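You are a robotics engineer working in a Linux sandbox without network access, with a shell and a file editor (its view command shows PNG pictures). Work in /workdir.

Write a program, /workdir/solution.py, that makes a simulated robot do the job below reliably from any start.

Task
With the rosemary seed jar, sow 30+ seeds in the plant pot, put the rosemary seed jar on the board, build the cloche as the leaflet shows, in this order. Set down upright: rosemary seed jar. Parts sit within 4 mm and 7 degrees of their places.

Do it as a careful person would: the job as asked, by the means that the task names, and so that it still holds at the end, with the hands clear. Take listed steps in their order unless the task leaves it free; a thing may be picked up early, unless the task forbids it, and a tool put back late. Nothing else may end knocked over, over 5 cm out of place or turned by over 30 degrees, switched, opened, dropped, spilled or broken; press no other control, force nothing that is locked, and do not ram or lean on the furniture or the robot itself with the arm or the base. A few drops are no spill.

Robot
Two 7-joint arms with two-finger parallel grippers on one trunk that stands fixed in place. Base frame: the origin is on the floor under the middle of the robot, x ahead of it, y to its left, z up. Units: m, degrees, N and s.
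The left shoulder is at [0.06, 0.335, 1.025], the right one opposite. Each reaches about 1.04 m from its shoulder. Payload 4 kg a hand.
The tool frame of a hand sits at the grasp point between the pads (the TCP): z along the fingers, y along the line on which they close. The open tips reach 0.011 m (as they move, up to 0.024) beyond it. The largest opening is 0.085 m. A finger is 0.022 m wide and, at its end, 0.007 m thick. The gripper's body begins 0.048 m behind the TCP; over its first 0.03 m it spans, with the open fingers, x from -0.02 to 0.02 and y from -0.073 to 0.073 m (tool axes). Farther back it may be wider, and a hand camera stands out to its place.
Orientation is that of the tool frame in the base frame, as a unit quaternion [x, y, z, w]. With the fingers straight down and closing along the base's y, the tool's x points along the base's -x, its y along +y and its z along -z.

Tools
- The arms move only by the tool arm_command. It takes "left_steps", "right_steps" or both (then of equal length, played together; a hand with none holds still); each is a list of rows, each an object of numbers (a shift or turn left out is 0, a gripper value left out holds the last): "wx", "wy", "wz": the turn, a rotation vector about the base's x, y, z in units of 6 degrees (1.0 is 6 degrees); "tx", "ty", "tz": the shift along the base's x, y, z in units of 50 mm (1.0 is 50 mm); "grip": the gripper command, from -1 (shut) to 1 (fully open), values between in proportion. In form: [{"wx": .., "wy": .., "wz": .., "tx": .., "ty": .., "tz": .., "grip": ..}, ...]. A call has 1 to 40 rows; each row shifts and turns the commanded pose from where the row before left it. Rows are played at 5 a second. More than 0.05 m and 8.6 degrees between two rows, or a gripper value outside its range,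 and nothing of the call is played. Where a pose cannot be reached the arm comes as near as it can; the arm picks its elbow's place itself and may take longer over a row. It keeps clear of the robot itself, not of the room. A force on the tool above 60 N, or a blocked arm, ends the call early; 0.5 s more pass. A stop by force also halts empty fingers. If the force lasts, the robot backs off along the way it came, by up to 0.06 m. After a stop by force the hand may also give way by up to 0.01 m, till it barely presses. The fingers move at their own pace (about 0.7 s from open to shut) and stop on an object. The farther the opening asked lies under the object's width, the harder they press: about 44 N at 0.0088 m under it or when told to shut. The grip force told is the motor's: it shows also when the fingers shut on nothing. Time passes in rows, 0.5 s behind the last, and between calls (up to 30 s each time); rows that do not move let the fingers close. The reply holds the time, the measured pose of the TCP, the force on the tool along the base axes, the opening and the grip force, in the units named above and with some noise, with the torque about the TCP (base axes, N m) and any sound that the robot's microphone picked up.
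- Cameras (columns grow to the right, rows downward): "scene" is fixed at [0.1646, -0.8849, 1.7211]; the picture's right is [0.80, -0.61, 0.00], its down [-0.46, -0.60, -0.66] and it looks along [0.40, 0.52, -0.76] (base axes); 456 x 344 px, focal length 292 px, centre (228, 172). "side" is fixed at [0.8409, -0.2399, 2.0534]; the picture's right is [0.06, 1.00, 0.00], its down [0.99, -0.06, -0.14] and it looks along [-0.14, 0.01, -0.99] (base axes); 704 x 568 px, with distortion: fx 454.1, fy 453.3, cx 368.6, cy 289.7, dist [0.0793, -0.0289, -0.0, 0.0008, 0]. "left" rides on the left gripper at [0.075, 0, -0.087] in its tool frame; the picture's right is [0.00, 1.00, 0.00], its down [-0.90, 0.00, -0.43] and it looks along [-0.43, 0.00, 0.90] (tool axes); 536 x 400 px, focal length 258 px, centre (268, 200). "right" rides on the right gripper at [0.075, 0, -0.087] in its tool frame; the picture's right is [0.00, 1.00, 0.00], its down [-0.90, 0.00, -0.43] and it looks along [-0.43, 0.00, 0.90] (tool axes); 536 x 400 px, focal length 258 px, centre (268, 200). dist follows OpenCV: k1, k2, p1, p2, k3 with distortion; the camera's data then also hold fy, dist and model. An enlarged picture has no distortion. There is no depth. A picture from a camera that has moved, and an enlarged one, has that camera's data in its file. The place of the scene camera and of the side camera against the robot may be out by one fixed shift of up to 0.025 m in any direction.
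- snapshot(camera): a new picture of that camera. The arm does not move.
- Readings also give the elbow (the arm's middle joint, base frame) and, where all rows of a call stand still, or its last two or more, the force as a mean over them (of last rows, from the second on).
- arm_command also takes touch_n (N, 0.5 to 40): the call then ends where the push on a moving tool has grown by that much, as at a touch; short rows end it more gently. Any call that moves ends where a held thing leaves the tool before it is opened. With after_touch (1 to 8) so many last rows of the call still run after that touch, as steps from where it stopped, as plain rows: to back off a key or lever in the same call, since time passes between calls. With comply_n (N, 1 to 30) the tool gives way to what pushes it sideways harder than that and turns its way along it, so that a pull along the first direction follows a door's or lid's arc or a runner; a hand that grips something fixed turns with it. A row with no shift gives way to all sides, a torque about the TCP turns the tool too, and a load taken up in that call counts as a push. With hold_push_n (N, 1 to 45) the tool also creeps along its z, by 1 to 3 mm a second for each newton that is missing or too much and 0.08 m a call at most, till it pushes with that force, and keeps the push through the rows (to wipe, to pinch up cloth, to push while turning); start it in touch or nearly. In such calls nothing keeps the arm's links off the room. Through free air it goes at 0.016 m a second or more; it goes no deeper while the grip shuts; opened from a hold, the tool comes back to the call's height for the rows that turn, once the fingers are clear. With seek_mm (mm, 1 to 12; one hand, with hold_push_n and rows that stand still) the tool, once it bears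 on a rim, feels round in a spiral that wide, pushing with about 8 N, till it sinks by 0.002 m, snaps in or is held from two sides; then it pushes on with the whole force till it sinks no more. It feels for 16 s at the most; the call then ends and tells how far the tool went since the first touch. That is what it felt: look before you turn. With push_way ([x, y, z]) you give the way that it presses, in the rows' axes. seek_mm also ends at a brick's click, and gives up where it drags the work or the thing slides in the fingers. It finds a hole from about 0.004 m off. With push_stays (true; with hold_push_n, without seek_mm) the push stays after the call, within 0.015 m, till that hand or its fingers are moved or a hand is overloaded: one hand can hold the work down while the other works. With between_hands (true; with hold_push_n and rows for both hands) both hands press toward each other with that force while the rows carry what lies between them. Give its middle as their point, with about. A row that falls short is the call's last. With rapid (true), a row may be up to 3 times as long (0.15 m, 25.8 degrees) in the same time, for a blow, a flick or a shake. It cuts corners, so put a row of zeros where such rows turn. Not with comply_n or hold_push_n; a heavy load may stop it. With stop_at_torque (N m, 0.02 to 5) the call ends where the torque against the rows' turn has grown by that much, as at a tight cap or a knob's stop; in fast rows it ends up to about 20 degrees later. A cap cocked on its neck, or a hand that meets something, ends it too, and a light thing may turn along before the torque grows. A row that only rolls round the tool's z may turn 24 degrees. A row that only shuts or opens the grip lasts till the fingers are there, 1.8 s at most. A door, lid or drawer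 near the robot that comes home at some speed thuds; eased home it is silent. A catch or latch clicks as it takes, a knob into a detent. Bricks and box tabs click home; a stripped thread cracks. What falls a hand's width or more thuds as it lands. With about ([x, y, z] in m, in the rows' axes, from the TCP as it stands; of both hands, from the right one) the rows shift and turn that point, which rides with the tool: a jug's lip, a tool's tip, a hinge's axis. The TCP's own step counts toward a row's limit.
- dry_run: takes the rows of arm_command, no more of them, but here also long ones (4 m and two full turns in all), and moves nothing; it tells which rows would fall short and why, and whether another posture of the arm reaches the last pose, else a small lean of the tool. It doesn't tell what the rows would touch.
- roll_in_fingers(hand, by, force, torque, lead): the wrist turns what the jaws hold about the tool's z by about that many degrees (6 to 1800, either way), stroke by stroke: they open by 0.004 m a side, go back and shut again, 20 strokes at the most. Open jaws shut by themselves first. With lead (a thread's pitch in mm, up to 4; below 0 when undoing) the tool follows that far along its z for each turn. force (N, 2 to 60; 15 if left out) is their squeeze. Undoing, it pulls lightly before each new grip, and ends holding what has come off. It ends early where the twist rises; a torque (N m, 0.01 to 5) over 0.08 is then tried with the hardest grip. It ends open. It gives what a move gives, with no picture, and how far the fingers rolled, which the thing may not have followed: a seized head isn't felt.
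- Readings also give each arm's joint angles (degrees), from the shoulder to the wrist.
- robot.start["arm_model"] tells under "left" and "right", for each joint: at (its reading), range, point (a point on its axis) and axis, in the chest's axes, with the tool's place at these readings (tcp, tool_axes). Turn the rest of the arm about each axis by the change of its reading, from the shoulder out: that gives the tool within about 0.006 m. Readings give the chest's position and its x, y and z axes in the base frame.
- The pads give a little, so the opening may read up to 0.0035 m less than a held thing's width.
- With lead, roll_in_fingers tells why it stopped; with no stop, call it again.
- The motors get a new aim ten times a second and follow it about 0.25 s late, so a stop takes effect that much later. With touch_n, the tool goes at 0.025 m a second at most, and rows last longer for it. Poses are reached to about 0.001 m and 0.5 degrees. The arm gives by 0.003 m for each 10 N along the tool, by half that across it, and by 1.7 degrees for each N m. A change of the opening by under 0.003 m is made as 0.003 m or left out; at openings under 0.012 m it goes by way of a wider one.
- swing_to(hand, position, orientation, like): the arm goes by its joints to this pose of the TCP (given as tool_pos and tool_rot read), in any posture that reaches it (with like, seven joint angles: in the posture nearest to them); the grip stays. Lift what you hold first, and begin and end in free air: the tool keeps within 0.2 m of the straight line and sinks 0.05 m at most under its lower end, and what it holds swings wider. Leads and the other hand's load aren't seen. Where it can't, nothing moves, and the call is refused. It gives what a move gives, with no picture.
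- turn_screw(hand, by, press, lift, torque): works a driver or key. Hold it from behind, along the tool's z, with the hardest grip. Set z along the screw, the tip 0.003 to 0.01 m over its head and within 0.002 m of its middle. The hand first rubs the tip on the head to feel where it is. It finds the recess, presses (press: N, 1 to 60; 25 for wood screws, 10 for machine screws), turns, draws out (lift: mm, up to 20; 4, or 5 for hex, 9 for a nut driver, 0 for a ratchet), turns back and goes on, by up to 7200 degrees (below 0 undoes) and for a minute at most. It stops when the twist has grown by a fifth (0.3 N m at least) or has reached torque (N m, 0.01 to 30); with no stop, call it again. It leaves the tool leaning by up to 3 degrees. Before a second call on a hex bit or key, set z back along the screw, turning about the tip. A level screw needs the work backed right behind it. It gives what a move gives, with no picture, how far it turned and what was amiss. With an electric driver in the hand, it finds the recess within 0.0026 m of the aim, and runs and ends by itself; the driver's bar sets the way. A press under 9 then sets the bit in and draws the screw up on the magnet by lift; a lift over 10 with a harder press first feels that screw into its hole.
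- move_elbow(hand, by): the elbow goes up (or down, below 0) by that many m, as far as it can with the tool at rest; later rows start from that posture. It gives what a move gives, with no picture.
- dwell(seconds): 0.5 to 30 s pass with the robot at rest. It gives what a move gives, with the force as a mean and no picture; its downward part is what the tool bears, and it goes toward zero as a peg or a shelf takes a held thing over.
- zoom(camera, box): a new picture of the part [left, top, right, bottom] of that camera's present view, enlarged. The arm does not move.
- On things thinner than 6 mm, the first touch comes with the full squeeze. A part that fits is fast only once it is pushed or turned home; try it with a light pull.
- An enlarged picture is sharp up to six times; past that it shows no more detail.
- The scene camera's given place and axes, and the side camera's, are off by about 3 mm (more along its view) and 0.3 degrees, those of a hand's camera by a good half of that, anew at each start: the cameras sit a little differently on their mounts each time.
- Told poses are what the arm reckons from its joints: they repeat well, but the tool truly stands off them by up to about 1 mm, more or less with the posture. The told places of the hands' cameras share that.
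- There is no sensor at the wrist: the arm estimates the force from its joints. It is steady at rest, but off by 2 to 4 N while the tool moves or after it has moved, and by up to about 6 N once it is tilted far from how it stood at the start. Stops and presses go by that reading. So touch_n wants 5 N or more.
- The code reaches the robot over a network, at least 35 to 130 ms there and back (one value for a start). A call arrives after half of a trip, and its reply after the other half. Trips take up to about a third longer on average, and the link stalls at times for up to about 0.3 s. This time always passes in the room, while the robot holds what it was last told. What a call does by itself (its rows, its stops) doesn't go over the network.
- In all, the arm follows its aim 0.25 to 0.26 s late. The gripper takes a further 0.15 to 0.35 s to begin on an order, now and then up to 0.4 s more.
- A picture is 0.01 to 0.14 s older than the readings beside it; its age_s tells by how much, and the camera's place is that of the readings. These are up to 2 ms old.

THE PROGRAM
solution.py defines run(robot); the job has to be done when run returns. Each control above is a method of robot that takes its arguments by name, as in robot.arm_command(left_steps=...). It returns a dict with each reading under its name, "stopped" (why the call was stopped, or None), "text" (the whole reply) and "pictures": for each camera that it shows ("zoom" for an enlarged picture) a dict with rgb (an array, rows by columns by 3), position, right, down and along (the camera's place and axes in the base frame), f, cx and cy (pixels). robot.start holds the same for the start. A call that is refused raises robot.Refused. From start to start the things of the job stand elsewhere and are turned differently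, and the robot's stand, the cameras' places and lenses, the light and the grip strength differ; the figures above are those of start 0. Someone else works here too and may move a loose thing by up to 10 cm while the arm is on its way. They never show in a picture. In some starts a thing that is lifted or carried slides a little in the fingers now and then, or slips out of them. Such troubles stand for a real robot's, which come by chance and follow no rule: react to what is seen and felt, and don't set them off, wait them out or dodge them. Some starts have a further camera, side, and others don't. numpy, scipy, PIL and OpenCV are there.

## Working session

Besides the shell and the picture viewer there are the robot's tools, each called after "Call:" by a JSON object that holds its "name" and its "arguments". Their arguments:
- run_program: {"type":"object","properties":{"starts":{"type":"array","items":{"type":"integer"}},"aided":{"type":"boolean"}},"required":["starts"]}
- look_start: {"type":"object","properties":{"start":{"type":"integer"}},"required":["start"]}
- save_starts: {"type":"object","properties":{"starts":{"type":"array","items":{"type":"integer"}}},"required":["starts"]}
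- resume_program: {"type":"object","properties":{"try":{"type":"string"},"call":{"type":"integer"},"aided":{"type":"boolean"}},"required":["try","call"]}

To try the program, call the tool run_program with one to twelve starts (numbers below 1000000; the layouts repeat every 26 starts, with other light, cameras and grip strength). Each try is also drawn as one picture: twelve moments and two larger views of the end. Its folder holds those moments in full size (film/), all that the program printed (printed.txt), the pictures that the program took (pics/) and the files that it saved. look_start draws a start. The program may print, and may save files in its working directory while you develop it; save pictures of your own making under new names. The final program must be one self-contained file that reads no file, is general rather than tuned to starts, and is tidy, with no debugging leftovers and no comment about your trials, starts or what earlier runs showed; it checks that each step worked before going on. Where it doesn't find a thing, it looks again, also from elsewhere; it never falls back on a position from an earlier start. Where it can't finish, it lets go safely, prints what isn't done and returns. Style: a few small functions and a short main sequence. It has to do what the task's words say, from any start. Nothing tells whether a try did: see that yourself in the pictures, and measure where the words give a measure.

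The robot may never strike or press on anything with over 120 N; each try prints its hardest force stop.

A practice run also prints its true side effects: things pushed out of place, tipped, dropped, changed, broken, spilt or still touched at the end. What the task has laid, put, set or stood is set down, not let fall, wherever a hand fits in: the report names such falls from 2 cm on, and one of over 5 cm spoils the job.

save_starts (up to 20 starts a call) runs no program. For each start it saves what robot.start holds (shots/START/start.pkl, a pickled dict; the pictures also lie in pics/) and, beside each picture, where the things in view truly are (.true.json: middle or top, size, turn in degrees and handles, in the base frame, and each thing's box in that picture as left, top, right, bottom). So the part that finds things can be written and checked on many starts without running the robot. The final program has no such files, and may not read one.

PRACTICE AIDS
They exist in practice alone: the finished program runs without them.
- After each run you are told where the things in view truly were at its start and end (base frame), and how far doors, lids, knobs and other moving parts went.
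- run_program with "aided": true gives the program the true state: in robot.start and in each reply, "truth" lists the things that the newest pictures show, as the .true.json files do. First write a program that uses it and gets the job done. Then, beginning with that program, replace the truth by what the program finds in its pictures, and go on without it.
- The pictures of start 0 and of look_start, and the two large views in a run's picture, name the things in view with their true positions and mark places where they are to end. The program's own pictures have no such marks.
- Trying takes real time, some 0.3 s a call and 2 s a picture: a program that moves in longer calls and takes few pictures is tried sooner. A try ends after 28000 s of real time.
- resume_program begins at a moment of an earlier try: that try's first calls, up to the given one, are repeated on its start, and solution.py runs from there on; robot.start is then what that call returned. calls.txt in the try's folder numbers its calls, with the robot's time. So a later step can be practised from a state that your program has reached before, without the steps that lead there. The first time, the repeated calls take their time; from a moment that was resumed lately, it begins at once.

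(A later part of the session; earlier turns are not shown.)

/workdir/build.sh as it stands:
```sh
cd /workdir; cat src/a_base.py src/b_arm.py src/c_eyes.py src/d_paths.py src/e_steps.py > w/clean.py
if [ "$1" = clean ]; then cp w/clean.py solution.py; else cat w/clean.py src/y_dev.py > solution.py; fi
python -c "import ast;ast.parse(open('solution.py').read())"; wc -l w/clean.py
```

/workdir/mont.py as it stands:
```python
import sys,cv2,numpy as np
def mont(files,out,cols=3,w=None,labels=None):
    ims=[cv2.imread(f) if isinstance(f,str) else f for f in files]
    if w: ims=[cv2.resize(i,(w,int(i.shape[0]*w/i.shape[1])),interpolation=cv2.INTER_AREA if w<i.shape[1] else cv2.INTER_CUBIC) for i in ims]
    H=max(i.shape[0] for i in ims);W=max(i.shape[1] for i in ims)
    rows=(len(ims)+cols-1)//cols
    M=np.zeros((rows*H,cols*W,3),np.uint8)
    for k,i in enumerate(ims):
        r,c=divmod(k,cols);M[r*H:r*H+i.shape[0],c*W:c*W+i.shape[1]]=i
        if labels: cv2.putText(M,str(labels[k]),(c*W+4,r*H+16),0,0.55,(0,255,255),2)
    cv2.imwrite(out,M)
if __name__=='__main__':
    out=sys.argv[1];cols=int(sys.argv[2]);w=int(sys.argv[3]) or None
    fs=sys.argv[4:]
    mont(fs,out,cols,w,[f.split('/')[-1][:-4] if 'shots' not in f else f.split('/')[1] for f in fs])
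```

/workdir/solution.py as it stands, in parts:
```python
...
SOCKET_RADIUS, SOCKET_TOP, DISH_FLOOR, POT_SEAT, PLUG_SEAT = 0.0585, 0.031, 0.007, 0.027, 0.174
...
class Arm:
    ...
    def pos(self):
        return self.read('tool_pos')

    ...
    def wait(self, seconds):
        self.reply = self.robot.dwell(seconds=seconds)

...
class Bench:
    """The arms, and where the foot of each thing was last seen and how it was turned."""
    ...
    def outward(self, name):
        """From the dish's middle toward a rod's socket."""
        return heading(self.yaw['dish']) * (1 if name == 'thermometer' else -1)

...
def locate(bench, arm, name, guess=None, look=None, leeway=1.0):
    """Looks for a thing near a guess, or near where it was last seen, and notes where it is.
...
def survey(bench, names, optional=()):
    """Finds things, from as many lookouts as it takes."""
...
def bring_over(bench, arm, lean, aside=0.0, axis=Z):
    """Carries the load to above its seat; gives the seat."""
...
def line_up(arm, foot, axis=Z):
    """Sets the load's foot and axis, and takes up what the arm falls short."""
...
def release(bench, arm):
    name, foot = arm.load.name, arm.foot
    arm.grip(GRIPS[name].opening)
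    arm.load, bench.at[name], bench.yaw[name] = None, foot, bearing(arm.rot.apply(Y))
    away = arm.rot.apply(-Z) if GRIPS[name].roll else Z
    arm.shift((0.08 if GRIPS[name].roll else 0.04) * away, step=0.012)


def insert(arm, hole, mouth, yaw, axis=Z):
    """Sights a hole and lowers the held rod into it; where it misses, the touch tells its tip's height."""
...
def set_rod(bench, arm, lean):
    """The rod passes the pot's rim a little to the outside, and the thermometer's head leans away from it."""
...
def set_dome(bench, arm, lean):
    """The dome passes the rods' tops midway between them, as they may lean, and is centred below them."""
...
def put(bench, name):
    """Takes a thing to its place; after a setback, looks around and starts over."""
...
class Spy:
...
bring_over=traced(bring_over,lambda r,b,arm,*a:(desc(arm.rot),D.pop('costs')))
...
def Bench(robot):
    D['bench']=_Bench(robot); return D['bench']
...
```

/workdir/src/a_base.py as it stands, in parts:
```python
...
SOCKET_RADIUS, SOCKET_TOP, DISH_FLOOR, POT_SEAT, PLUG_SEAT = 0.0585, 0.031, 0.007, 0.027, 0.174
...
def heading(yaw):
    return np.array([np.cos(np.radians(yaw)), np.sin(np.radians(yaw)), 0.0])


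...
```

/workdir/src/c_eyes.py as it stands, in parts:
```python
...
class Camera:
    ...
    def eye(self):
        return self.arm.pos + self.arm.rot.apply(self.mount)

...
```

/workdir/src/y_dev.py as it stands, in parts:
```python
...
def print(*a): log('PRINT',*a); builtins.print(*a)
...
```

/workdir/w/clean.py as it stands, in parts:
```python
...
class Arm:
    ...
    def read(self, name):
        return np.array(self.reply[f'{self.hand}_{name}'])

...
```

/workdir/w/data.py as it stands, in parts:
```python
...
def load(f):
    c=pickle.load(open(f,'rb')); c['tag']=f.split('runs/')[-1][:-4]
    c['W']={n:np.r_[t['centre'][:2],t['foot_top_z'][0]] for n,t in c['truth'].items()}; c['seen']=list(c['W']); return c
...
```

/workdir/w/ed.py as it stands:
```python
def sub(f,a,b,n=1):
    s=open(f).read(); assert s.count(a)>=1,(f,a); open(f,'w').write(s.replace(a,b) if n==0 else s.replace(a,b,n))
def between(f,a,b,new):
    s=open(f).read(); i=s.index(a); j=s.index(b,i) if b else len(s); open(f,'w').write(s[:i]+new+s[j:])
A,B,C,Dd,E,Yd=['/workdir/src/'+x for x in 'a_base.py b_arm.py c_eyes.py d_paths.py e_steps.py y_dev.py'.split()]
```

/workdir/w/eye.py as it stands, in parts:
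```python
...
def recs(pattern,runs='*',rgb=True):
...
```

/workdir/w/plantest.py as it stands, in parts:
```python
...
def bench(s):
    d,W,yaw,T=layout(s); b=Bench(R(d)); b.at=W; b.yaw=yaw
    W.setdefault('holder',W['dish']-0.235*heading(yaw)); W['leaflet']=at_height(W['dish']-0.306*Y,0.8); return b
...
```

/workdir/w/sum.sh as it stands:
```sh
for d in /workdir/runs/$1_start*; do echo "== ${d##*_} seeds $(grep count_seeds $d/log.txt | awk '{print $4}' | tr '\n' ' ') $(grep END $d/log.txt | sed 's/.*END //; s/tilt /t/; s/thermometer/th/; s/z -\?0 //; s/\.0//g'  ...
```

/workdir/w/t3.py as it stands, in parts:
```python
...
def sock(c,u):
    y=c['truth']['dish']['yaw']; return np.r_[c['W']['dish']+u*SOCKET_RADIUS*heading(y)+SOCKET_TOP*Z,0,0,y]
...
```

```bash
cd /workdir && sh w/sum.sh 024; sh w/sum.sh 025; ls start0 start0/pics; python - <<'E'
import json,glob
for f in glob.glob('/workdir/shots/0/pics/*side*.true.json'):
    j=json.load(open(f)); print(type(j), j.keys() if isinstance(j,dict) else '')
    L=j if isinstance(j,list) else j.get('things') or j.get('truth')
    for t in L:
        if any(w in t['name'] for w in ('therm','place','mark','dish','board')): print(t)
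E
```

```text
== start44 seeds 203  pot [1 1] t0;stake [1 -0.5] t0;th [-0 -3.5] t4;dome [1 0] t0;plug [2 0] t0;
== start47 seeds 60  pot [-1 1] t0;stake [0.1 -0.6] t0;th [1.9 1.6] z -1 t4;dome [-1 0] t0;plug [0 0] t0;
== start49 seeds 234  pot [-2 1] t0;stake [-0 0.5] t0;th [3 -0.5] t3;dome [-1 1] t0;plug [14 184] z -181 t0;
== start56 seeds 200  pot [-3 -1] t0;stake [-1 -0.5] t0;th [3 -2.5] z -1 t5;dome [1 -1] t0;plug [1 -1] t0;
== start57 seeds 128  pot [-1 0] t0;stake [-0 -0.5] t0;th [-3 -2.5] z -1 t5;dome [0 1] t0;plug [1 1] t0;
== start58 seeds 131  pot [0 1] t0;stake [-1 -0.5] t0;th [-0 -2.5] z -1 t4;dome [0 -1] t0;plug [0 -1] t0;
== start59 seeds 206  pot [0 0] t0;stake [0 -0.5] t0;th [1 -3.5] z -1 t5;dome [1 -1] t0;plug [0 -2] t0;
== start60 seeds 216  pot [0 1] t0;stake [-1 0.5] t0;th [-1 -2.5] t3;dome [1 0] t0;plug [2 -1] t0;
== start61 seeds 180  pot [1 1] t0;stake [0 0.5] t0;th [2 0.5] t3;dome [0 2] t0;plug [0 2] t0;
== start62 seeds 98  pot [-2 0] t0;stake [0 -0.5] t0;th [2 -2.5] z -1 t4;dome [0 0] t0;plug [1 0] t0;
== start63 seeds 182  pot [-1 -1] t0;stake [-297 172.5] z -815 t90;th [44 296.5] z -4 t4;dome [2 -195] z -7 t0;plug [48 150] z -181 t0;
== start64 seeds 172  pot [1 1] t0;stake [-1 0.5] t0;th [2 3.5] z -1 t5;dome [0 -1] t0;plug [0 -1] t0;
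== start49 seeds 222  pot [-2 1] t0;stake [-0 0.5] t0;th [2 -1.5] t3;dome [0 0] t0;plug [1 0] t0;
== start57 seeds 150  pot [-2 0] t0;stake [-0 0.5] t1;th [-3 -3.5] z -1 t5;dome [1 1] t0;plug [1 1] t0;
== start63 seeds 191  pot [-1 -2] t0;stake [0 0.5] t1;th [-1 -3.5] z -1 t5;dome [-1 0] t0;plug [0 0] t0;
== start65 seeds 193  pot [0 2] t0;stake [1 -0.5] t0;th [-1 -2.5] z -1 t4;dome [1 0] t0;plug [2 0] t0;
== start66 seeds 155  pot [0 0] t0;stake [1 -0.5] t0;th [2 -1.5] z -1 t3;dome [1 0] t0;plug [1 -1] t0;
== start67 seeds 131  pot [-1 2] t0;stake [0 0.5] t0;th [2 -2.5] z -1 t5;dome [1 1] t0;plug [2 1] t0;
start0:
pics

start0/pics:
000_left.json
000_left.png
000_right.json
000_right.png
000_scene.json
000_scene.png
000_side.json
000_side.png
<class 'dict'> dict_keys(['time_s', 'things'])
{'name': 'board', 'top': [0.656, -0.09, 0.808], 'size': [0.55, 0.19], 'yaw': -92.0}
{'name': 'cloche dish', 'centre': [0.656, -0.09, 0.826], 'size': [0.168, 0.168, 0.037], 'yaw': -92.0, 'tilt': 0, 'foot_top_z': [0.808, 0.845], 'box': [386, 254, 448, 316]}
{'name': 'stem thermometer', 'centre': [0.711, 0.146, 0.869], 'size': [0.014, 0.014, 0.115], 'yaw': -92.0, 'tilt': 4, 'foot_top_z': [0.811, 0.927], 'box': [505, 293, 522, 299]}
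{'name': 'cloche board', 'centre': [0.656, -0.09, 0.804], 'size': [0.56, 0.2, 0.008], 'yaw': -92.0, 'tilt': 0, 'foot_top_z': [0.8, 0.808], 'box': [316, 247, 521, 324]}
```

View /workdir/runs/025_start57/film.png

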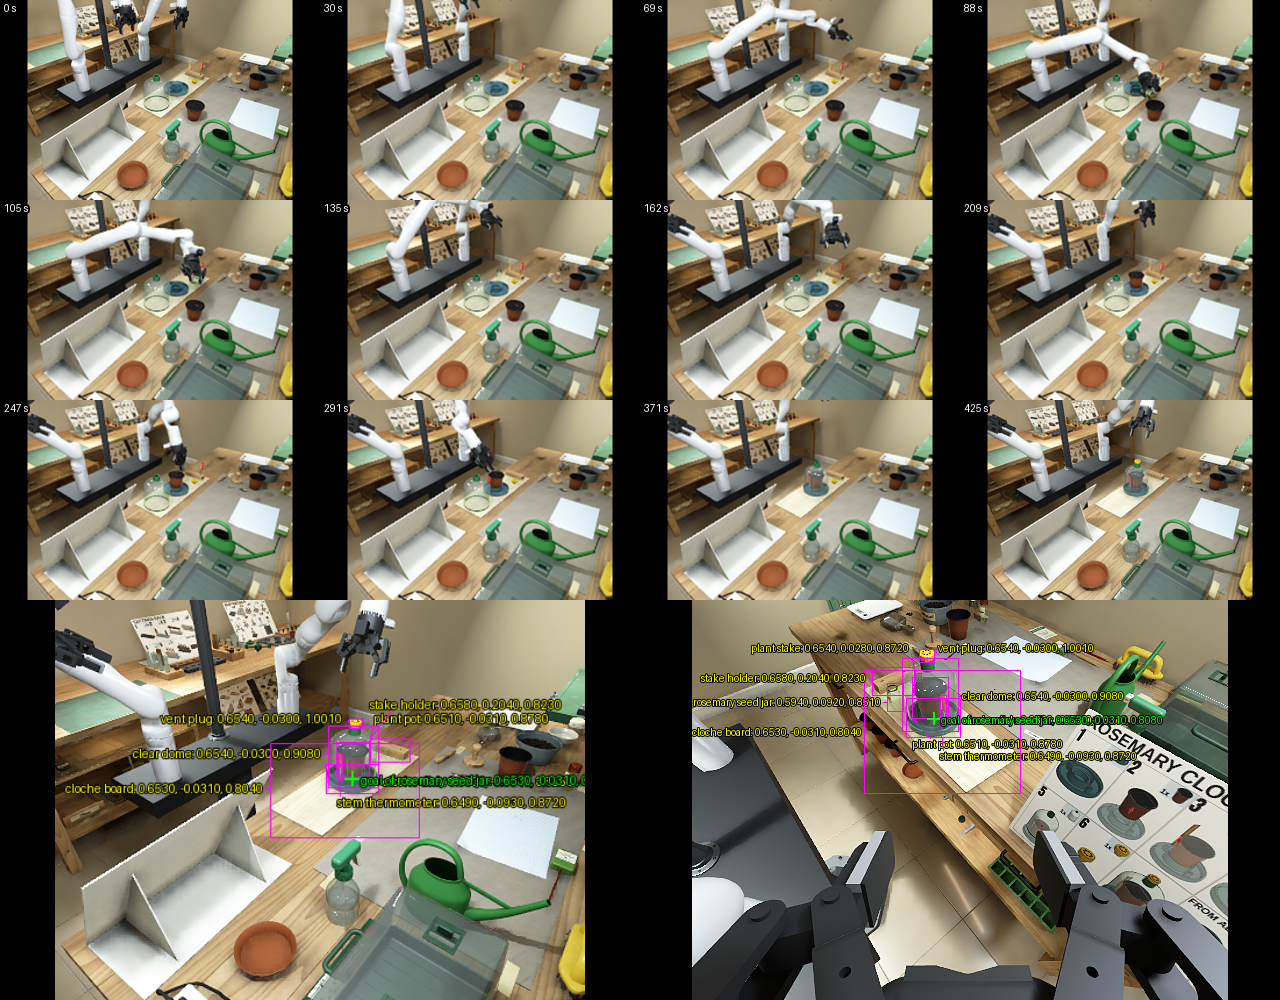

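```bash
cd /workdir && cat > w/t19.py <<'E'
exec(open('/workdir/w/eye.py').read())
import os
for d in sorted(glob.glob('/workdir/runs/'+sys.argv[1])):
    r=os.path.basename(d); A=recs('*',r,False); k=[i for i,c in enumerate(A) if c['name']=='thermometer socket']
    if not k: continue
    out=[]; dish=[c['truth']['dish'] for c in A if 'dish' in c['truth']][-1]; o=heading(dish['yaw']); tn=heading(dish['yaw']+90); seat=np.r_[dish['centre'][:2],0]+SOCKET_RADIUS*o
    pot=[c['truth']['pot'] for c in A if 'pot' in c['truth']][-1]
    for c in A[k[-1]+1:]:
        t=c['truth'].get('thermometer')
        if t:
            e=1000*(np.array(t['centre'])-seat); s='(%.1f %.1f t%d)'%(e@o,e@tn,t['tilt'])
            if not out or out[-1]!=s: out.append(s)
    s=[c for c in A[k[-1]+1:] if c['name']=='thermometer'][:1]
    held=A[k[-1]-1]; sock=A[k[-1]]
    aim=1000*(sock['err']-held['err']) if sock['err'] is not None and held['err'] is not None else np.zeros(3)
    e=Rot.from_quat(sock['quat']).as_euler('ZYZ',degrees=True)
    print(r[:3],r[9:],'pot %.1f'%(1000*(np.array(pot['centre'])-dish['centre'])@o),'aim(%.1f %.1f)'%(aim@o,aim@tn),'rel yaw %.0f l%.0f'%((e[0]-dish['yaw']+180)%360-180,180-e[1]),' '.join(out))
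E
python w/t19.py '02[2-5]*'
```

```text
022 38 pot 1.0 aim(0.6 -2.0) rel yaw -58 l22 (3.5 -1.9 t4)
022 40 pot -1.0 aim(0.9 0.9) rel yaw 77 l23 (2.5 0.1 t4) (2.6 -0.9 t3) (1.6 -0.9 t3) (2.6 -0.9 t3)
022 46 pot 1.1 aim(0.5 1.4) rel yaw 71 l22 (2.7 0.7 t4) (2.8 1.7 t3) (2.8 1.7 t4)
022 47 pot 1.0 aim(-1.5 2.7) rel yaw -59 l22 (-224.2 9.3 t90)
022 49 pot -1.0 aim(0.1 -4.1) rel yaw 34 l32 (-248.8 75.7 t106)
022 50 pot 0.0 aim(1.0 -0.6) rel yaw 58 l38 (2.5 1.0 t4)
022 51 pot -0.8 aim(0.6 -1.9) rel yaw -77 l23 (1.9 1.7 t4)
022 52 pot -1.0 aim(1.7 3.8) rel yaw 72 l36 (1.5 2.1 t5) (2.5 2.1 t5)
022 53 pot 1.0 aim(0.3 3.4) rel yaw 70 l37 (2.5 3.0 t5)
022 54 pot -0.9 aim(-0.3 -1.0) rel yaw -91 l18 (1.6 -1.2 t3) (2.6 -1.3 t3)
022 55 pot 1.0 aim(2.0 3.5) rel yaw 66 l21 (-0.5 2.0 t4) (0.5 2.0 t4)
024 44 pot -1.0 aim(-0.2 -0.8) rel yaw 94 l39 (2.5 0.0 t4) (3.5 0.0 t4)
024 47 pot 0.9 aim(0.5 -0.8) rel yaw -91 l38 (1.7 -1.9 t4)
024 49 pot -1.0 aim(0.2 0.2) rel yaw 96 l38 (-0.5 2.0 t3) (0.5 3.0 t3)
024 56 pot 1.0 aim(-0.2 2.7) rel yaw 94 l38 (2.5 2.0 t5) (2.5 3.0 t5)
024 57 pot 0.0 aim(-0.1 -1.2) rel yaw 93 l42 (2.6 -2.9 t5)
024 58 pot -1.0 aim(-0.5 1.3) rel yaw 93 l39 (2.5 0.0 t4)
024 59 pot 0.0 aim(0.4 1.3) rel yaw 94 l24 (3.5 0.9 t4) (3.5 0.9 t5)
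024 60 pot -1.0 aim(-0.2 -2.4) rel yaw 95 l39 (2.6 -0.9 t3)
024 61 pot -1.0 aim(-0.1 1.6) rel yaw 94 l40 (-1.5 1.0 t3) (-0.5 2.0 t3)
024 62 pot -0.0 aim(0.2 -0.2) rel yaw 93 l39 (3.5 0.0 t4) (2.5 2.0 t4)
024 64 pot 1.0 aim(-0.0 -3.1) rel yaw -94 l23 (3.5 -1.9 t5) (2.5 -1.9 t5) (3.5 -1.9 t5)
025 49 pot -1.0 aim(-1.0 2.0) rel yaw 96 l38 (0.5 2.0 t3) (1.5 2.0 t3)
025 57 pot 0.0 aim(0.3 -1.3) rel yaw 94 l39 (3.6 -2.9 t5) (2.6 -2.9 t5) (3.6 -2.9 t5)
025 63 pot 2.0 aim(-0.1 -1.9) rel yaw 94 l24 (3.5 -1.1 t5)
025 65 pot -2.0 aim(-1.0 -2.5) rel yaw 91 l39 (2.5 -2.1 t4) (2.5 -1.1 t4)
025 66 pot 0.0 aim(-0.5 1.4) rel yaw 96 l38 (1.5 2.1 t3)
025 67 pot -2.0 aim(0.1 2.2) rel yaw 96 l24 (2.5 1.0 t4) (2.5 2.0 t5)
```

```bash
cd /workdir && cat > w/e5.py <<'E'
exec(open('/workdir/w/ed.py').read())
between(E,"def set_rod(","def set_dome(",'''def set_rod(bench, arm, lean):
    """The rod passes the pot's rim a little to the outside.

    The top-heavy thermometer is let go with its tip at the socket's outer wall, where it can lean least.
    """
    name = arm.load.name
    out = bench.outward(name)
    tilt = 0.04 * out * (name == 'thermometer')
    mouth = bring_over(bench, arm, lean, 0.004 * out, Z + tilt) + (SOCKET_TOP - DISH_FLOOR) * Z
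    line_up(arm, mouth + 0.022 * Z + 0.003 * out, Z + tilt)
    insert(arm, name + ' socket', mouth, bench.yaw['dish'], Z + tilt)
    if name == 'thermometer':
        line_up(arm, arm.foot + 0.0015 * out, Z - 0.013 * out)
    release(bench, arm)


''')
E
python w/e5.py && sh build.sh && cat > w/x2.py <<'E'

def run(robot):
    robot=Spy(robot); bench=Bench(robot)
    survey(bench,['dish','board','stake','dome','plug','jar','pot'])
    try:
        put(bench,'pot'); put(bench,'thermometer')
    except Exception: print('EXC',traceback.format_exc()[-500:])
    for a in bench.arms:
        if a.pos[2]<1.1: a.wait(20); locate(bench,a,'thermometer')
E
cat w/x2.py >> solution.py
```

```text
1131 w/clean.py
```

Call:
{"name": "run_program", "arguments": {"starts": [57,56,64,63,53,38], "aided": true}}

```text
start 57: the program ran to its end; ended at 164 s after 88 calls; force stops 0; side effects: none; picture: runs/026_start57/film.png
truly, at the start (base frame, m): rosemary seed jar middle [0.673, 0.323, 0.843], turned -82.0 degrees; plant pot middle [0.883, -0.199, 0.846], turned 139.0 degrees; board top [0.653, -0.031, 0.808], turned -91.0 degrees; cloche dish middle [0.653, -0.031, 0.826], turned -91.0 degrees; plant stake middle [0.613, 0.202, 0.869], turned -91.0 degrees; stem thermometer middle [0.705, 0.205, 0.869], turned -91.0 degrees; clear dome middle [0.649, -0.226, 0.901], turned -91.0 degrees; vent plug middle [0.706, 0.118, 0.82], turned -91.0 degrees; stake holder middle [0.658, 0.204, 0.823], turned -91.0 degrees
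truly, at the end (base frame, m): rosemary seed jar middle [0.673, 0.323, 0.843], turned -82.0 degrees; plant pot middle [0.651, -0.03, 0.878], turned 127.0 degrees; board top [0.653, -0.031, 0.808], turned -91.0 degrees; cloche dish middle [0.653, -0.031, 0.826], turned -91.0 degrees; plant stake middle [0.613, 0.202, 0.869], turned -91.0 degrees; stem thermometer middle [0.652, -0.093, 0.872], turned -137.0 degrees; clear dome middle [0.649, -0.226, 0.901], turned -91.0 degrees; vent plug middle [0.706, 0.118, 0.82], turned -91.0 degrees; cloche board middle [0.653, -0.031, 0.804], turned -91.0 degrees; label drawer middle [0.721, 0.0, 0.689], slid to 0.0 (shut 0.0, open 0.3); stake holder middle [0.658, 0.204, 0.823], turned -91.0 degrees; plant label middle [0.845, -0.3, 0.804], turned -80.0 degrees
truly, parts that move: mister nozzle turns from 0 (shut) to 90 (open) degrees: 90 at the start, 90 to 90 on the way, 90 at the end; mister trigger turns from 0 (shut) to 20 (open) degrees: -0 at the start, -0 to -0 on the way, -0 at the end; label drawer slides from 0 (shut) to 300 (open) mm: 0 at the start, 0 to 0 on the way, 0 at the end; seed drawer slides from 0 (shut) to 300 (open) mm: 0 at the start, 0 to 0 on the way, 0 at the end

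start 56: the program ran to its end; ended at 148 s after 98 calls; force stops 0; side effects: none; picture: runs/026_start56/film.png
truly, at the start (base frame, m): rosemary seed jar middle [0.681, 0.268, 0.843], turned -84.0 degrees; plant pot middle [0.86, -0.174, 0.846], turned -76.0 degrees; board top [0.617, -0.075, 0.808], turned -90.0 degrees; cloche dish middle [0.617, -0.075, 0.826], turned -90.0 degrees; plant stake middle [0.571, 0.157, 0.869], turned -90.0 degrees; stem thermometer middle [0.664, 0.163, 0.869], turned -90.0 degrees; clear dome middle [0.618, -0.27, 0.901], turned -90.0 degrees; vent plug middle [0.666, 0.075, 0.82], turned -90.0 degrees; stake holder middle [0.616, 0.16, 0.823], turned -90.0 degrees; cloche leaflet middle [0.603, -0.642, 0.933], turned -92.0 degrees
truly, at the end (base frame, m): rosemary seed jar middle [0.681, 0.268, 0.843], turned -84.0 degrees; plant pot middle [0.616, -0.074, 0.878], turned -87.0 degrees; board top [0.617, -0.075, 0.808], turned -90.0 degrees; cloche dish middle [0.617, -0.075, 0.826], turned -90.0 degrees; plant stake middle [0.571, 0.157, 0.869], turned -90.0 degrees; stem thermometer middle [0.618, -0.137, 0.872], turned -134.0 degrees; clear dome middle [0.618, -0.27, 0.901], turned -90.0 degrees; vent plug middle [0.666, 0.075, 0.82], turned -90.0 degrees; cloche board middle [0.617, -0.075, 0.804], turned -90.0 degrees; label drawer middle [0.671, -0.1, 0.689], slid to 0.0 (shut 0.0, open 0.3); stake holder middle [0.616, 0.16, 0.823], turned -90.0 degrees; plant label middle [0.795, -0.4, 0.804], turned -80.0 degrees; wooden dibber middle [0.785, 0.201, 0.813], turned 82.0 degrees
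truly, parts that move: label drawer slides from 0 (shut) to 300 (open) mm: 0 at the start, 0 to 0 on the way, 0 at the end; mister nozzle turns from 0 (shut) to 90 (open) degrees: 90 at the start, 90 to 90 on the way, 90 at the end; seed drawer slides from 0 (shut) to 300 (open) mm: 0 at the start, 0 to 0 on the way, 0 at the end

start 64: the program ran to its end; ended at 148 s after 97 calls; force stops 0; side effects: none; picture: runs/026_start64/film.png
truly, at the start (base frame, m): rosemary seed jar middle [0.584, 0.381, 0.843], turned -92.0 degrees; plant pot middle [0.786, -0.075, 0.846], turned -175.0 degrees; board top [0.563, 0.021, 0.808], turned 89.0 degrees; cloche dish middle [0.563, 0.021, 0.826], turned 89.0 degrees; plant stake middle [0.602, -0.217, 0.869], turned 89.0 degrees; stem thermometer middle [0.514, -0.216, 0.869], turned 88.0 degrees; clear dome middle [0.568, 0.216, 0.901], turned 89.0 degrees; vent plug middle [0.509, -0.127, 0.82], turned 89.0 degrees; cloche leaflet middle [0.57, -0.62, 0.933], turned -94.0 degrees; cloth drawer middle [0.621, -0.53, 0.689], slid to 0.0 (shut 0.0, open 0.3); spray head middle [0.838, -0.484, 0.896], turned -90.0 degrees; pot saucer middle [0.775, -0.66, 0.812], turned -90.0 degrees; mister nozzle middle [0.838, -0.438, 0.974], turned to 90.0 degrees (shut 0.0, open 90.0); cloche board middle [0.563, 0.021, 0.804], turned 89.0 degrees; plant mister middle [0.838, -0.49, 0.868], turned -90.0 degrees; stake holder middle [0.557, -0.214, 0.823], turned 89.0 degrees
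truly, at the end (base frame, m): rosemary seed jar middle [0.584, 0.381, 0.843], turned -92.0 degrees; plant pot middle [0.564, 0.022, 0.878], turned -174.0 degrees; board top [0.563, 0.021, 0.808], turned 89.0 degrees; cloche dish middle [0.563, 0.021, 0.826], turned 89.0 degrees; plant stake middle [0.602, -0.218, 0.869], turned 89.0 degrees; stem thermometer middle [0.568, 0.081, 0.872], turned 137.0 degrees; clear dome middle [0.568, 0.216, 0.901], turned 89.0 degrees; vent plug middle [0.509, -0.127, 0.82], turned 89.0 degrees; cloche board middle [0.563, 0.021, 0.804], turned 89.0 degrees; label drawer middle [0.621, 0.0, 0.689], slid to 0.0 (shut 0.0, open 0.3); wooden dibber middle [0.735, 0.301, 0.813], turned 82.0 degrees; stake holder middle [0.557, -0.215, 0.823], turned 89.0 degrees; teaspoon middle [0.86, 0.225, 0.81], turned 7.0 degrees; soil tamper middle [0.825, 0.33, 0.839], turned -90.0 degrees
truly, parts that move: cloth drawer slides from 0 (shut) to 300 (open) mm: 0 at the start, 0 to 0 on the way, 0 at the end; mister nozzle turns from 0 (shut) to 90 (open) degrees: 90 at the start, 90 to 90 on the way, 90 at the end; label drawer slides from 0 (shut) to 300 (open) mm: 0 at the start, 0 to 0 on the way, 0 at the end

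start 63: the program ran to its end; ended at 284 s after 169 calls; force stops 0; side effects: pot broken; spilled 8 ml or g; something was spilt; picture: runs/026_start63/film.png
truly, at the start (base frame, m): rosemary seed jar middle [0.578, 0.326, 0.843], turned -78.0 degrees; plant pot middle [0.856, 0.03, 0.846], turned -174.0 degrees; board top [0.575, -0.032, 0.808], turned -89.0 degrees; cloche dish middle [0.575, -0.032, 0.826], turned -89.0 degrees; plant stake middle [0.527, 0.2, 0.869], turned -89.0 degrees; stem thermometer middle [0.62, 0.206, 0.869], turned -89.0 degrees; clear dome middle [0.577, -0.227, 0.901], turned -89.0 degrees; vent plug middle [0.623, 0.118, 0.82], turned -89.0 degrees; cloche board middle [0.575, -0.032, 0.804], turned -89.0 degrees; stake holder middle [0.572, 0.203, 0.823], turned -89.0 degrees
truly, at the end (base frame, m): rosemary seed jar middle [0.578, 0.326, 0.843], turned -78.0 degrees; plant pot middle [0.573, -0.032, 0.878], turned 177.0 degrees; board top [0.575, -0.032, 0.808], turned -89.0 degrees; cloche dish middle [0.575, -0.032, 0.826], turned -89.0 degrees; plant stake middle [0.527, 0.2, 0.869], turned -89.0 degrees; stem thermometer middle [0.579, -0.092, 0.872], turned -134.0 degrees; clear dome middle [0.577, -0.227, 0.901], turned -89.0 degrees; vent plug middle [0.623, 0.118, 0.82], turned -89.0 degrees; cloche board middle [0.575, -0.032, 0.804], turned -89.0 degrees; label drawer middle [0.621, -0.05, 0.689], slid to 0.0 (shut 0.0, open 0.3); stake holder middle [0.572, 0.203, 0.823], turned -89.0 degrees; plant label middle [0.745, -0.349, 0.804], turned -80.0 degrees; wooden dibber middle [0.735, 0.251, 0.813], turned 82.0 degrees; teaspoon middle [0.86, 0.175, 0.81], turned 7.0 degrees
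truly, parts that move: label drawer slides from 0 (shut) to 300 (open) mm: 0 at the start, 0 to 0 on the way, 0 at the end; seed drawer slides from 0 (shut) to 300 (open) mm: 0 at the start, 0 to 0 on the way, 0 at the end
Setback: the pot has slipped.
Setback: the pot is not where it was.
Setback: the pot is not where it was.

start 53: the program ran to its end; ended at 146 s after 92 calls; force stops 0; side effects: none; picture: runs/026_start53/film.png
truly, at the start (base frame, m): rosemary seed jar middle [0.695, 0.283, 0.843], turned -87.0 degrees; plant pot middle [0.911, 0.024, 0.846], turned 121.0 degrees; board top [0.668, -0.043, 0.808], turned -90.0 degrees; cloche dish middle [0.668, -0.043, 0.826], turned -90.0 degrees; plant stake middle [0.621, 0.19, 0.869], turned -90.0 degrees; stem thermometer middle [0.714, 0.195, 0.869], turned -89.0 degrees; clear dome middle [0.67, -0.237, 0.901], turned -90.0 degrees; vent plug middle [0.717, 0.108, 0.82], turned -90.0 degrees; cloche board middle [0.668, -0.043, 0.804], turned -90.0 degrees
truly, at the end (base frame, m): rosemary seed jar middle [0.695, 0.283, 0.843], turned -87.0 degrees; plant pot middle [0.667, -0.043, 0.878], turned 121.0 degrees; board top [0.668, -0.043, 0.808], turned -90.0 degrees; cloche dish middle [0.668, -0.043, 0.826], turned -90.0 degrees; plant stake middle [0.621, 0.19, 0.869], turned -89.0 degrees; stem thermometer middle [0.67, -0.103, 0.872], turned -104.0 degrees; clear dome middle [0.67, -0.237, 0.901], turned -90.0 degrees; vent plug middle [0.717, 0.108, 0.82], turned -90.0 degrees; cloche board middle [0.668, -0.043, 0.804], turned -90.0 degrees; label drawer middle [0.721, -0.05, 0.689], slid to 0.0 (shut 0.0, open 0.3); stake holder middle [0.666, 0.193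, 0.823], turned -89.0 degrees; plant label middle [0.845, -0.35, 0.804], turned -80.0 degrees; wooden dibber middle [0.835, 0.251, 0.813], turned 82.0 degrees
truly, parts that move: label drawer slides from 0 (shut) to 300 (open) mm: 0 at the start, 0 to 0 on the way, 0 at the end; seed drawer slides from 0 (shut) to 300 (open) mm: 0 at the start, 0 to 0 on the way, 0 at the end

start 38: the program ran to its end; ended at 178 s after 101 calls; force stops 0; side effects: none; picture: runs/026_start38/film.png
truly, at the start (base frame, m): rosemary seed jar middle [0.584, 0.381, 0.843], turned -92.0 degrees; plant pot middle [0.786, -0.075, 0.846], turned -175.0 degrees; board top [0.563, 0.021, 0.808], turned 89.0 degrees; cloche dish middle [0.563, 0.021, 0.826], turned 89.0 degrees; plant stake middle [0.602, -0.217, 0.869], turned 89.0 degrees; stem thermometer middle [0.514, -0.216, 0.869], turned 88.0 degrees; clear dome middle [0.568, 0.216, 0.901], turned 89.0 degrees; vent plug middle [0.509, -0.127, 0.82], turned 89.0 degrees; stake holder middle [0.557, -0.214, 0.823], turned 89.0 degrees; cloche board middle [0.563, 0.021, 0.804], turned 89.0 degrees; label drawer middle [0.621, 0.0, 0.689], slid to 0.0 (shut 0.0, open 0.3)
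truly, at the end (base frame, m): rosemary seed jar middle [0.584, 0.381, 0.843], turned -92.0 degrees; plant pot middle [0.565, 0.021, 0.878], turned -163.0 degrees; board top [0.563, 0.021, 0.808], turned 89.0 degrees; cloche dish middle [0.563, 0.021, 0.826], turned 89.0 degrees; plant stake middle [0.602, -0.217, 0.869], turned 88.0 degrees; stem thermometer middle [0.568, 0.079, 0.872], turned 134.0 degrees; clear dome middle [0.568, 0.216, 0.901], turned 89.0 degrees; vent plug middle [0.509, -0.127, 0.82], turned 89.0 degrees; cloche board middle [0.563, 0.021, 0.804], turned 89.0 degrees; label drawer middle [0.621, 0.0, 0.689], slid to 0.0 (shut 0.0, open 0.3); wooden dibber middle [0.735, 0.301, 0.813], turned 82.0 degrees; stake holder middle [0.557, -0.214, 0.823], turned 88.0 degrees; teaspoon middle [0.86, 0.225, 0.81], turned 7.0 degrees; soil tamper middle [0.825, 0.33, 0.839], turned -90.0 degrees
truly, parts that move: label drawer slides from 0 (shut) to 300 (open) mm: 0 at the start, 0 to 0 on the way, 0 at the end; mister nozzle turns from 0 (shut) to 90 (open) degrees: 90 at the start, 90 to 90 on the way, 90 at the end; mister trigger turns from 0 (shut) to 20 (open) degrees: -0 at the start, -0 to -0 on the way, -0 at the end; cloth drawer slides from 0 (shut) to 300 (open) mm: 0 at the start, 0 to 0 on the way, 0 at the end
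```

```bash
cd /workdir && python w/t19.py '026*'; grep -h "thermometer \|MOVED" runs/026*/log.txt | grep -v "005_\|held" | awk 'NR%6==5 || NR%6==0 || /MOVED/' | cut -c1-120
```

```text
026 38 pot 0.0 aim(0.2 -0.6) rel yaw -97 l24 (-0.4 -4.0 t5)
026 53 pot -0.0 aim(0.1 1.5) rel yaw 95 l38 (1.5 2.0 t4)
026 56 pot -1.0 aim(0.2 0.9) rel yaw 93 l38 (3.5 1.0 t4)
026 57 pot -1.0 aim(0.8 0.1) rel yaw 95 l39 (3.5 0.1 t5)
026 63 pot -0.0 aim(0.0 1.1) rel yaw 96 l24 (1.6 3.0 t5)
026 64 pot 1.0 aim(0.9 -1.0) rel yaw -98 l23 (1.6 -4.0 t4)
  157 c99   see 036_thermometer 0.76 1.00 d [-2.3 -0.7 0.0] err [0.7 -0.9 1.0] tilt 3.4/5 
  178 c101   see 037_thermometer 0.77 1.00 d [-6.9 0.1 0.0] err [0.7 -0.8 1.0] tilt 3.5/5 
   91 c63   see 027_thermometer 0.63 0.94 d [-8.2 -5.4 0.0] err [-3.3 -1.2 1.0] tilt 4.1/4 
  125 c90   see 032_thermometer 0.74 1.00 d [-0.3 1.8 0.0] err [-0.0 0.1 1.0] tilt 3.7/4 
   96 c72   see 031_thermometer 0.56 0.88 d [-5.0 -4.3 0.0] err [-0.1 0.0 1.0] tilt 3.3/4 
  127 c96   see 036_thermometer 0.67 1.00 d [2.0 -0.0 0.0] err [0.9 -0.8 1.0] tilt 3.5/4 
  110 c60   see 025_thermometer 0.58 1.00 d [-9.1 -3.2 0.0] err [-2.1 0.9 1.0] tilt 4.6/4 
  111 c62   see 026_thermometer 0.66 0.95 d [-7.8 -4.0 0.0] err [-2.0 0.2 1.0] tilt 4.0/4 
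  227 c136   see 054_thermometer 0.61 1.00 d [-5.3 -4.7 0.0] err [-1.3 0.1 1.0] tilt 3.6/4 
  228 c138   see 055_thermometer 0.63 1.00 d [-8.9 -2.6 0.0] err [-3.0 1.1 1.0] tilt 4.7/4 
   93 c67   see 029_thermometer 0.74 1.00 d [-0.9 4.6 0.0] err [1.8 -0.4 1.0] tilt 2.3/4 
   94 c69   see 030_thermometer 0.76 1.00 d [-1.9 4.8 0.0] err [1.4 -0.3 1.0] tilt 2.6/4 
```

```bash
cd /workdir && awk 'NR>10' runs/026_start63/log.txt | cut -c1-170 | head -60
```

```text
   18 c18   see 011_pot 0.85 1.00 d [-0.9 -1.0 0.0] err [-0.9 -1.0 0.0] 
   50 c20 begin ('right', 'y-12 l70', ['l3', 'r3', 'l1'])
   50 c22   see 012_pot 0.62 1.00 d [3.9 0.2 0.0] err [3.0 -0.8 0.0] 
   54 c24   see 013_pot 0.85 1.00 d [-2.4 0.6 1.4] err [0.6 -0.3 1.4] 
   55 c26   see 014_pot 0.87 1.00 d [-0.1 0.0 -0.2] err [0.5 -0.2 1.2] 
   57 c28   see 015_pot 0.87 1.00 d [0.3 -0.1 0.2] err [0.8 -0.4 1.4] 
   59 c30   see 016_pot 0.78 1.00 d [0.3 -0.3 -0.1] err [1.0 -0.6 1.3] 
   64 c34 stop: stopped in row 3 (right hand): the held thing left the tool; F [-0.6, -0.8, 2.2] w 0.073 ['heard: crack']
   66 c36   NOT 017_held-pot 0.32 0.59 d [-12.5 -4.3 -8.0] err [-8.2 -6.2 12.3] tilt 6.1/3 w 74.1
   66 c37   NOT 018_held-pot 0.35 0.81 d [-1.9 -1.5 -16.0] err [-1.6 2.9 4.3] tilt 6.3/3 w 74.1
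   66 c37 PRINT Setback: the pot has slipped.
   73 c41 stop: stopped in row 15 (right hand): the force on the tool change F [-0.4, -1.1, 1.7] w 0.0737 []
   73 c41 lower (True, 'foot 0.8140 aim 0.8013', [-0.4, -1.1, 1.7])
   81 c45 begin ('right', 'y0 l36', ['l0', 'r0'])
   81 c50   see 020_dish 0.69 0.71 d [4.5 -9.7 0.0] err [1.5 0.3 0.0] 
   81 c51   NOT 021_pot 0.77 0.17 d [1.1 -0.3 0.0] err [96.1 238.7 1.3] 
   81 c52   NOT 022_pot 0.45 1.00 d [2.4 3.7 0.0] err [1.4 -1.3 1.3] squash 0.060 
   81 c53   NOT 023_pot 0.23 1.00 d [-1.9 1.5 0.0] err [89.1 408.5 1.3] squash 0.015 
   81 c54   NOT 024_pot 0.24 1.00 d [-11.8 6.8 0.0] err [103.2 393.8 1.3] squash 0.012 
  106 c56 begin ('left', 'y0 l36', ['l2', 'r2', 'r1'])
  106 c61   see 026_pot 0.49 1.00 d [3.4 2.9 0.0] err [-1.6 -2.1 1.3] squash 0.060 
  127 c63 begin ('right', 'y-12 l70', ['l3', 'r3', 'l1'])
  128 c65   NOT 027_pot 0.45 1.00 d [3.0 1.8 0.0] err [1.4 -0.4 1.3] squash 0.060 
  128 c65 PRINT Setback: the pot is not where it was.
  131 c66 begin ('right', 'y0 l36', ['l0', 'r0'])
  131 c71   see 029_dish 0.67 0.72 d [0.4 -1.8 0.0] err [1.4 0.2 0.0] 
  131 c72   see 030_pot 0.45 1.00 d [-1.4 -4.6 0.0] err [1.6 -1.6 1.3] squash 0.060 
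  138 c73 begin ('right', 'y-12 l70', ['l3', 'r3'])
  139 c75   NOT 031_pot 0.44 1.00 d [-0.4 0.1 0.0] err [1.3 -1.5 1.3] squash 0.060 
  139 c75 PRINT Setback: the pot is not where it was.
  142 c76 begin ('right', 'y0 l36', ['l0', 'r0'])
  142 c81   see 033_dish 0.63 0.72 d [4.4 -10.9 0.0] err [1.4 -0.9 0.0] 
  142 c82   see 034_pot 0.45 1.00 d [2.8 2.5 0.0] err [1.8 -2.5 1.3] squash 0.060 
  150 c83 begin ('right', 'y-12 l70', ['l3', 'r3'])
  151 c85   see 035_pot 0.46 1.00 d [-0.2 2.3 0.0] err [1.6 -0.2 1.3] squash 0.060 
  154 c87   see 036_pot 0.54 1.00 d [0.2 -0.1 -0.8] err [1.8 -0.2 0.5] squash 0.060 
  156 c89   see 037_pot 0.52 1.00 d [-1.4 -1.4 0.5] err [0.4 -1.6 1.0] squash 0.060 
  158 c91   see 038_pot 0.59 1.00 d [2.2 0.6 -1.1] err [2.5 -1.0 -0.1] squash 0.060 
  160 c93   see 039_pot 0.64 1.00 d [0.4 0.1 -0.1] err [3.0 -1.0 -0.3] squash 0.060 
  165 c98   see 040_held-pot 0.77 1.00 d [0.1 0.2 -4.3] err [2.2 -0.1 0.6] tilt 1.1/1 w 74.5
  172 c102   NOT 041_held-pot 0.36 1.00 d [-2.8 4.9 -8.0] err [2.7 -2.3 7.6] tilt 7.4/6 w 74.9
  172 c103   see 042_held-pot 0.72 1.00 d [-1.4 1.8 -10.7] err [3.6 -2.4 5.9] tilt 4.1/7 w 74.9
  172 c103 bring_over ('y-24 l69', ['r3'])
  176 c108   NOT 043_dish 0.45 0.23 d [-3.9 -1.3 0.0] err [-4.8 -1.5 0.0] 
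  176 c113   NOT 045_dish 0.34 0.00 d [4.5 -3.6 0.0] err [457.5 474.4 0.0] 
  176 c114   NOT 046_dish 0.31 0.06 d [0.4 -9.5 0.0] err [-14.6 20.5 0.0] 
  176 c115   NOT 047_dish 0.49 0.24 d [-1.7 -3.6 0.0] err [-4.7 -1.6 0.0] 
  176 c116   NOT 048_dish 0.17 0.00 d [-0.4 -0.5 0.0] err [440.6 637.5 0.0] 
  176 c117   see 049_held-pot 0.72 1.00 d [-0.7 0.6 -0.3] err [3.4 -1.0 1.0] tilt 0.6/4 w 74.9
  187 c122 lower (False, 'foot 0.8303 aim 0.8300', [0.5, -0.6, 4.8])
  187 c123   see 050_held-pot 0.65 1.00 d [3.8 -1.8 3.0] err [4.0 -1.6 -1.7] tilt 0.8/0 w 74.9
  191 c126   see 051_pot 0.66 1.00 d [6.5 -3.2 -2.5] err [7.6 -3.3 -2.5] squash 0.045 
  191 c126 sits ('pot', False)
  198 c128 begin ('right', 'y0 l36', ['l0', 'r0'])
  198 c129   see 052_pot 0.49 1.00 d [0.4 1.3 0.0] err [1.5 1.1 0.0] squash 0.060 
  198 c129 sits ('pot', True)
  222 c131 begin ('left', 'y36 l20', ['l2', 'rinf', 'r1'])
  225 c134   see 053_thermometer 0.64 1.00 d [-5.7 -3.5 0.0] err [-0.8 0.2 1.0] tilt 3.0/4 
  227 c136   see 054_thermometer 0.61 1.00 d [-5.3 -4.7 0.0] err [-1.3 0.1 1.0] tilt 3.6/4 
  228 c138   see 055_thermometer 0.63 1.00 d [-8.9 -2.6 0.0] err [-3.0 1.1 1.0] tilt 4.7/4 
```

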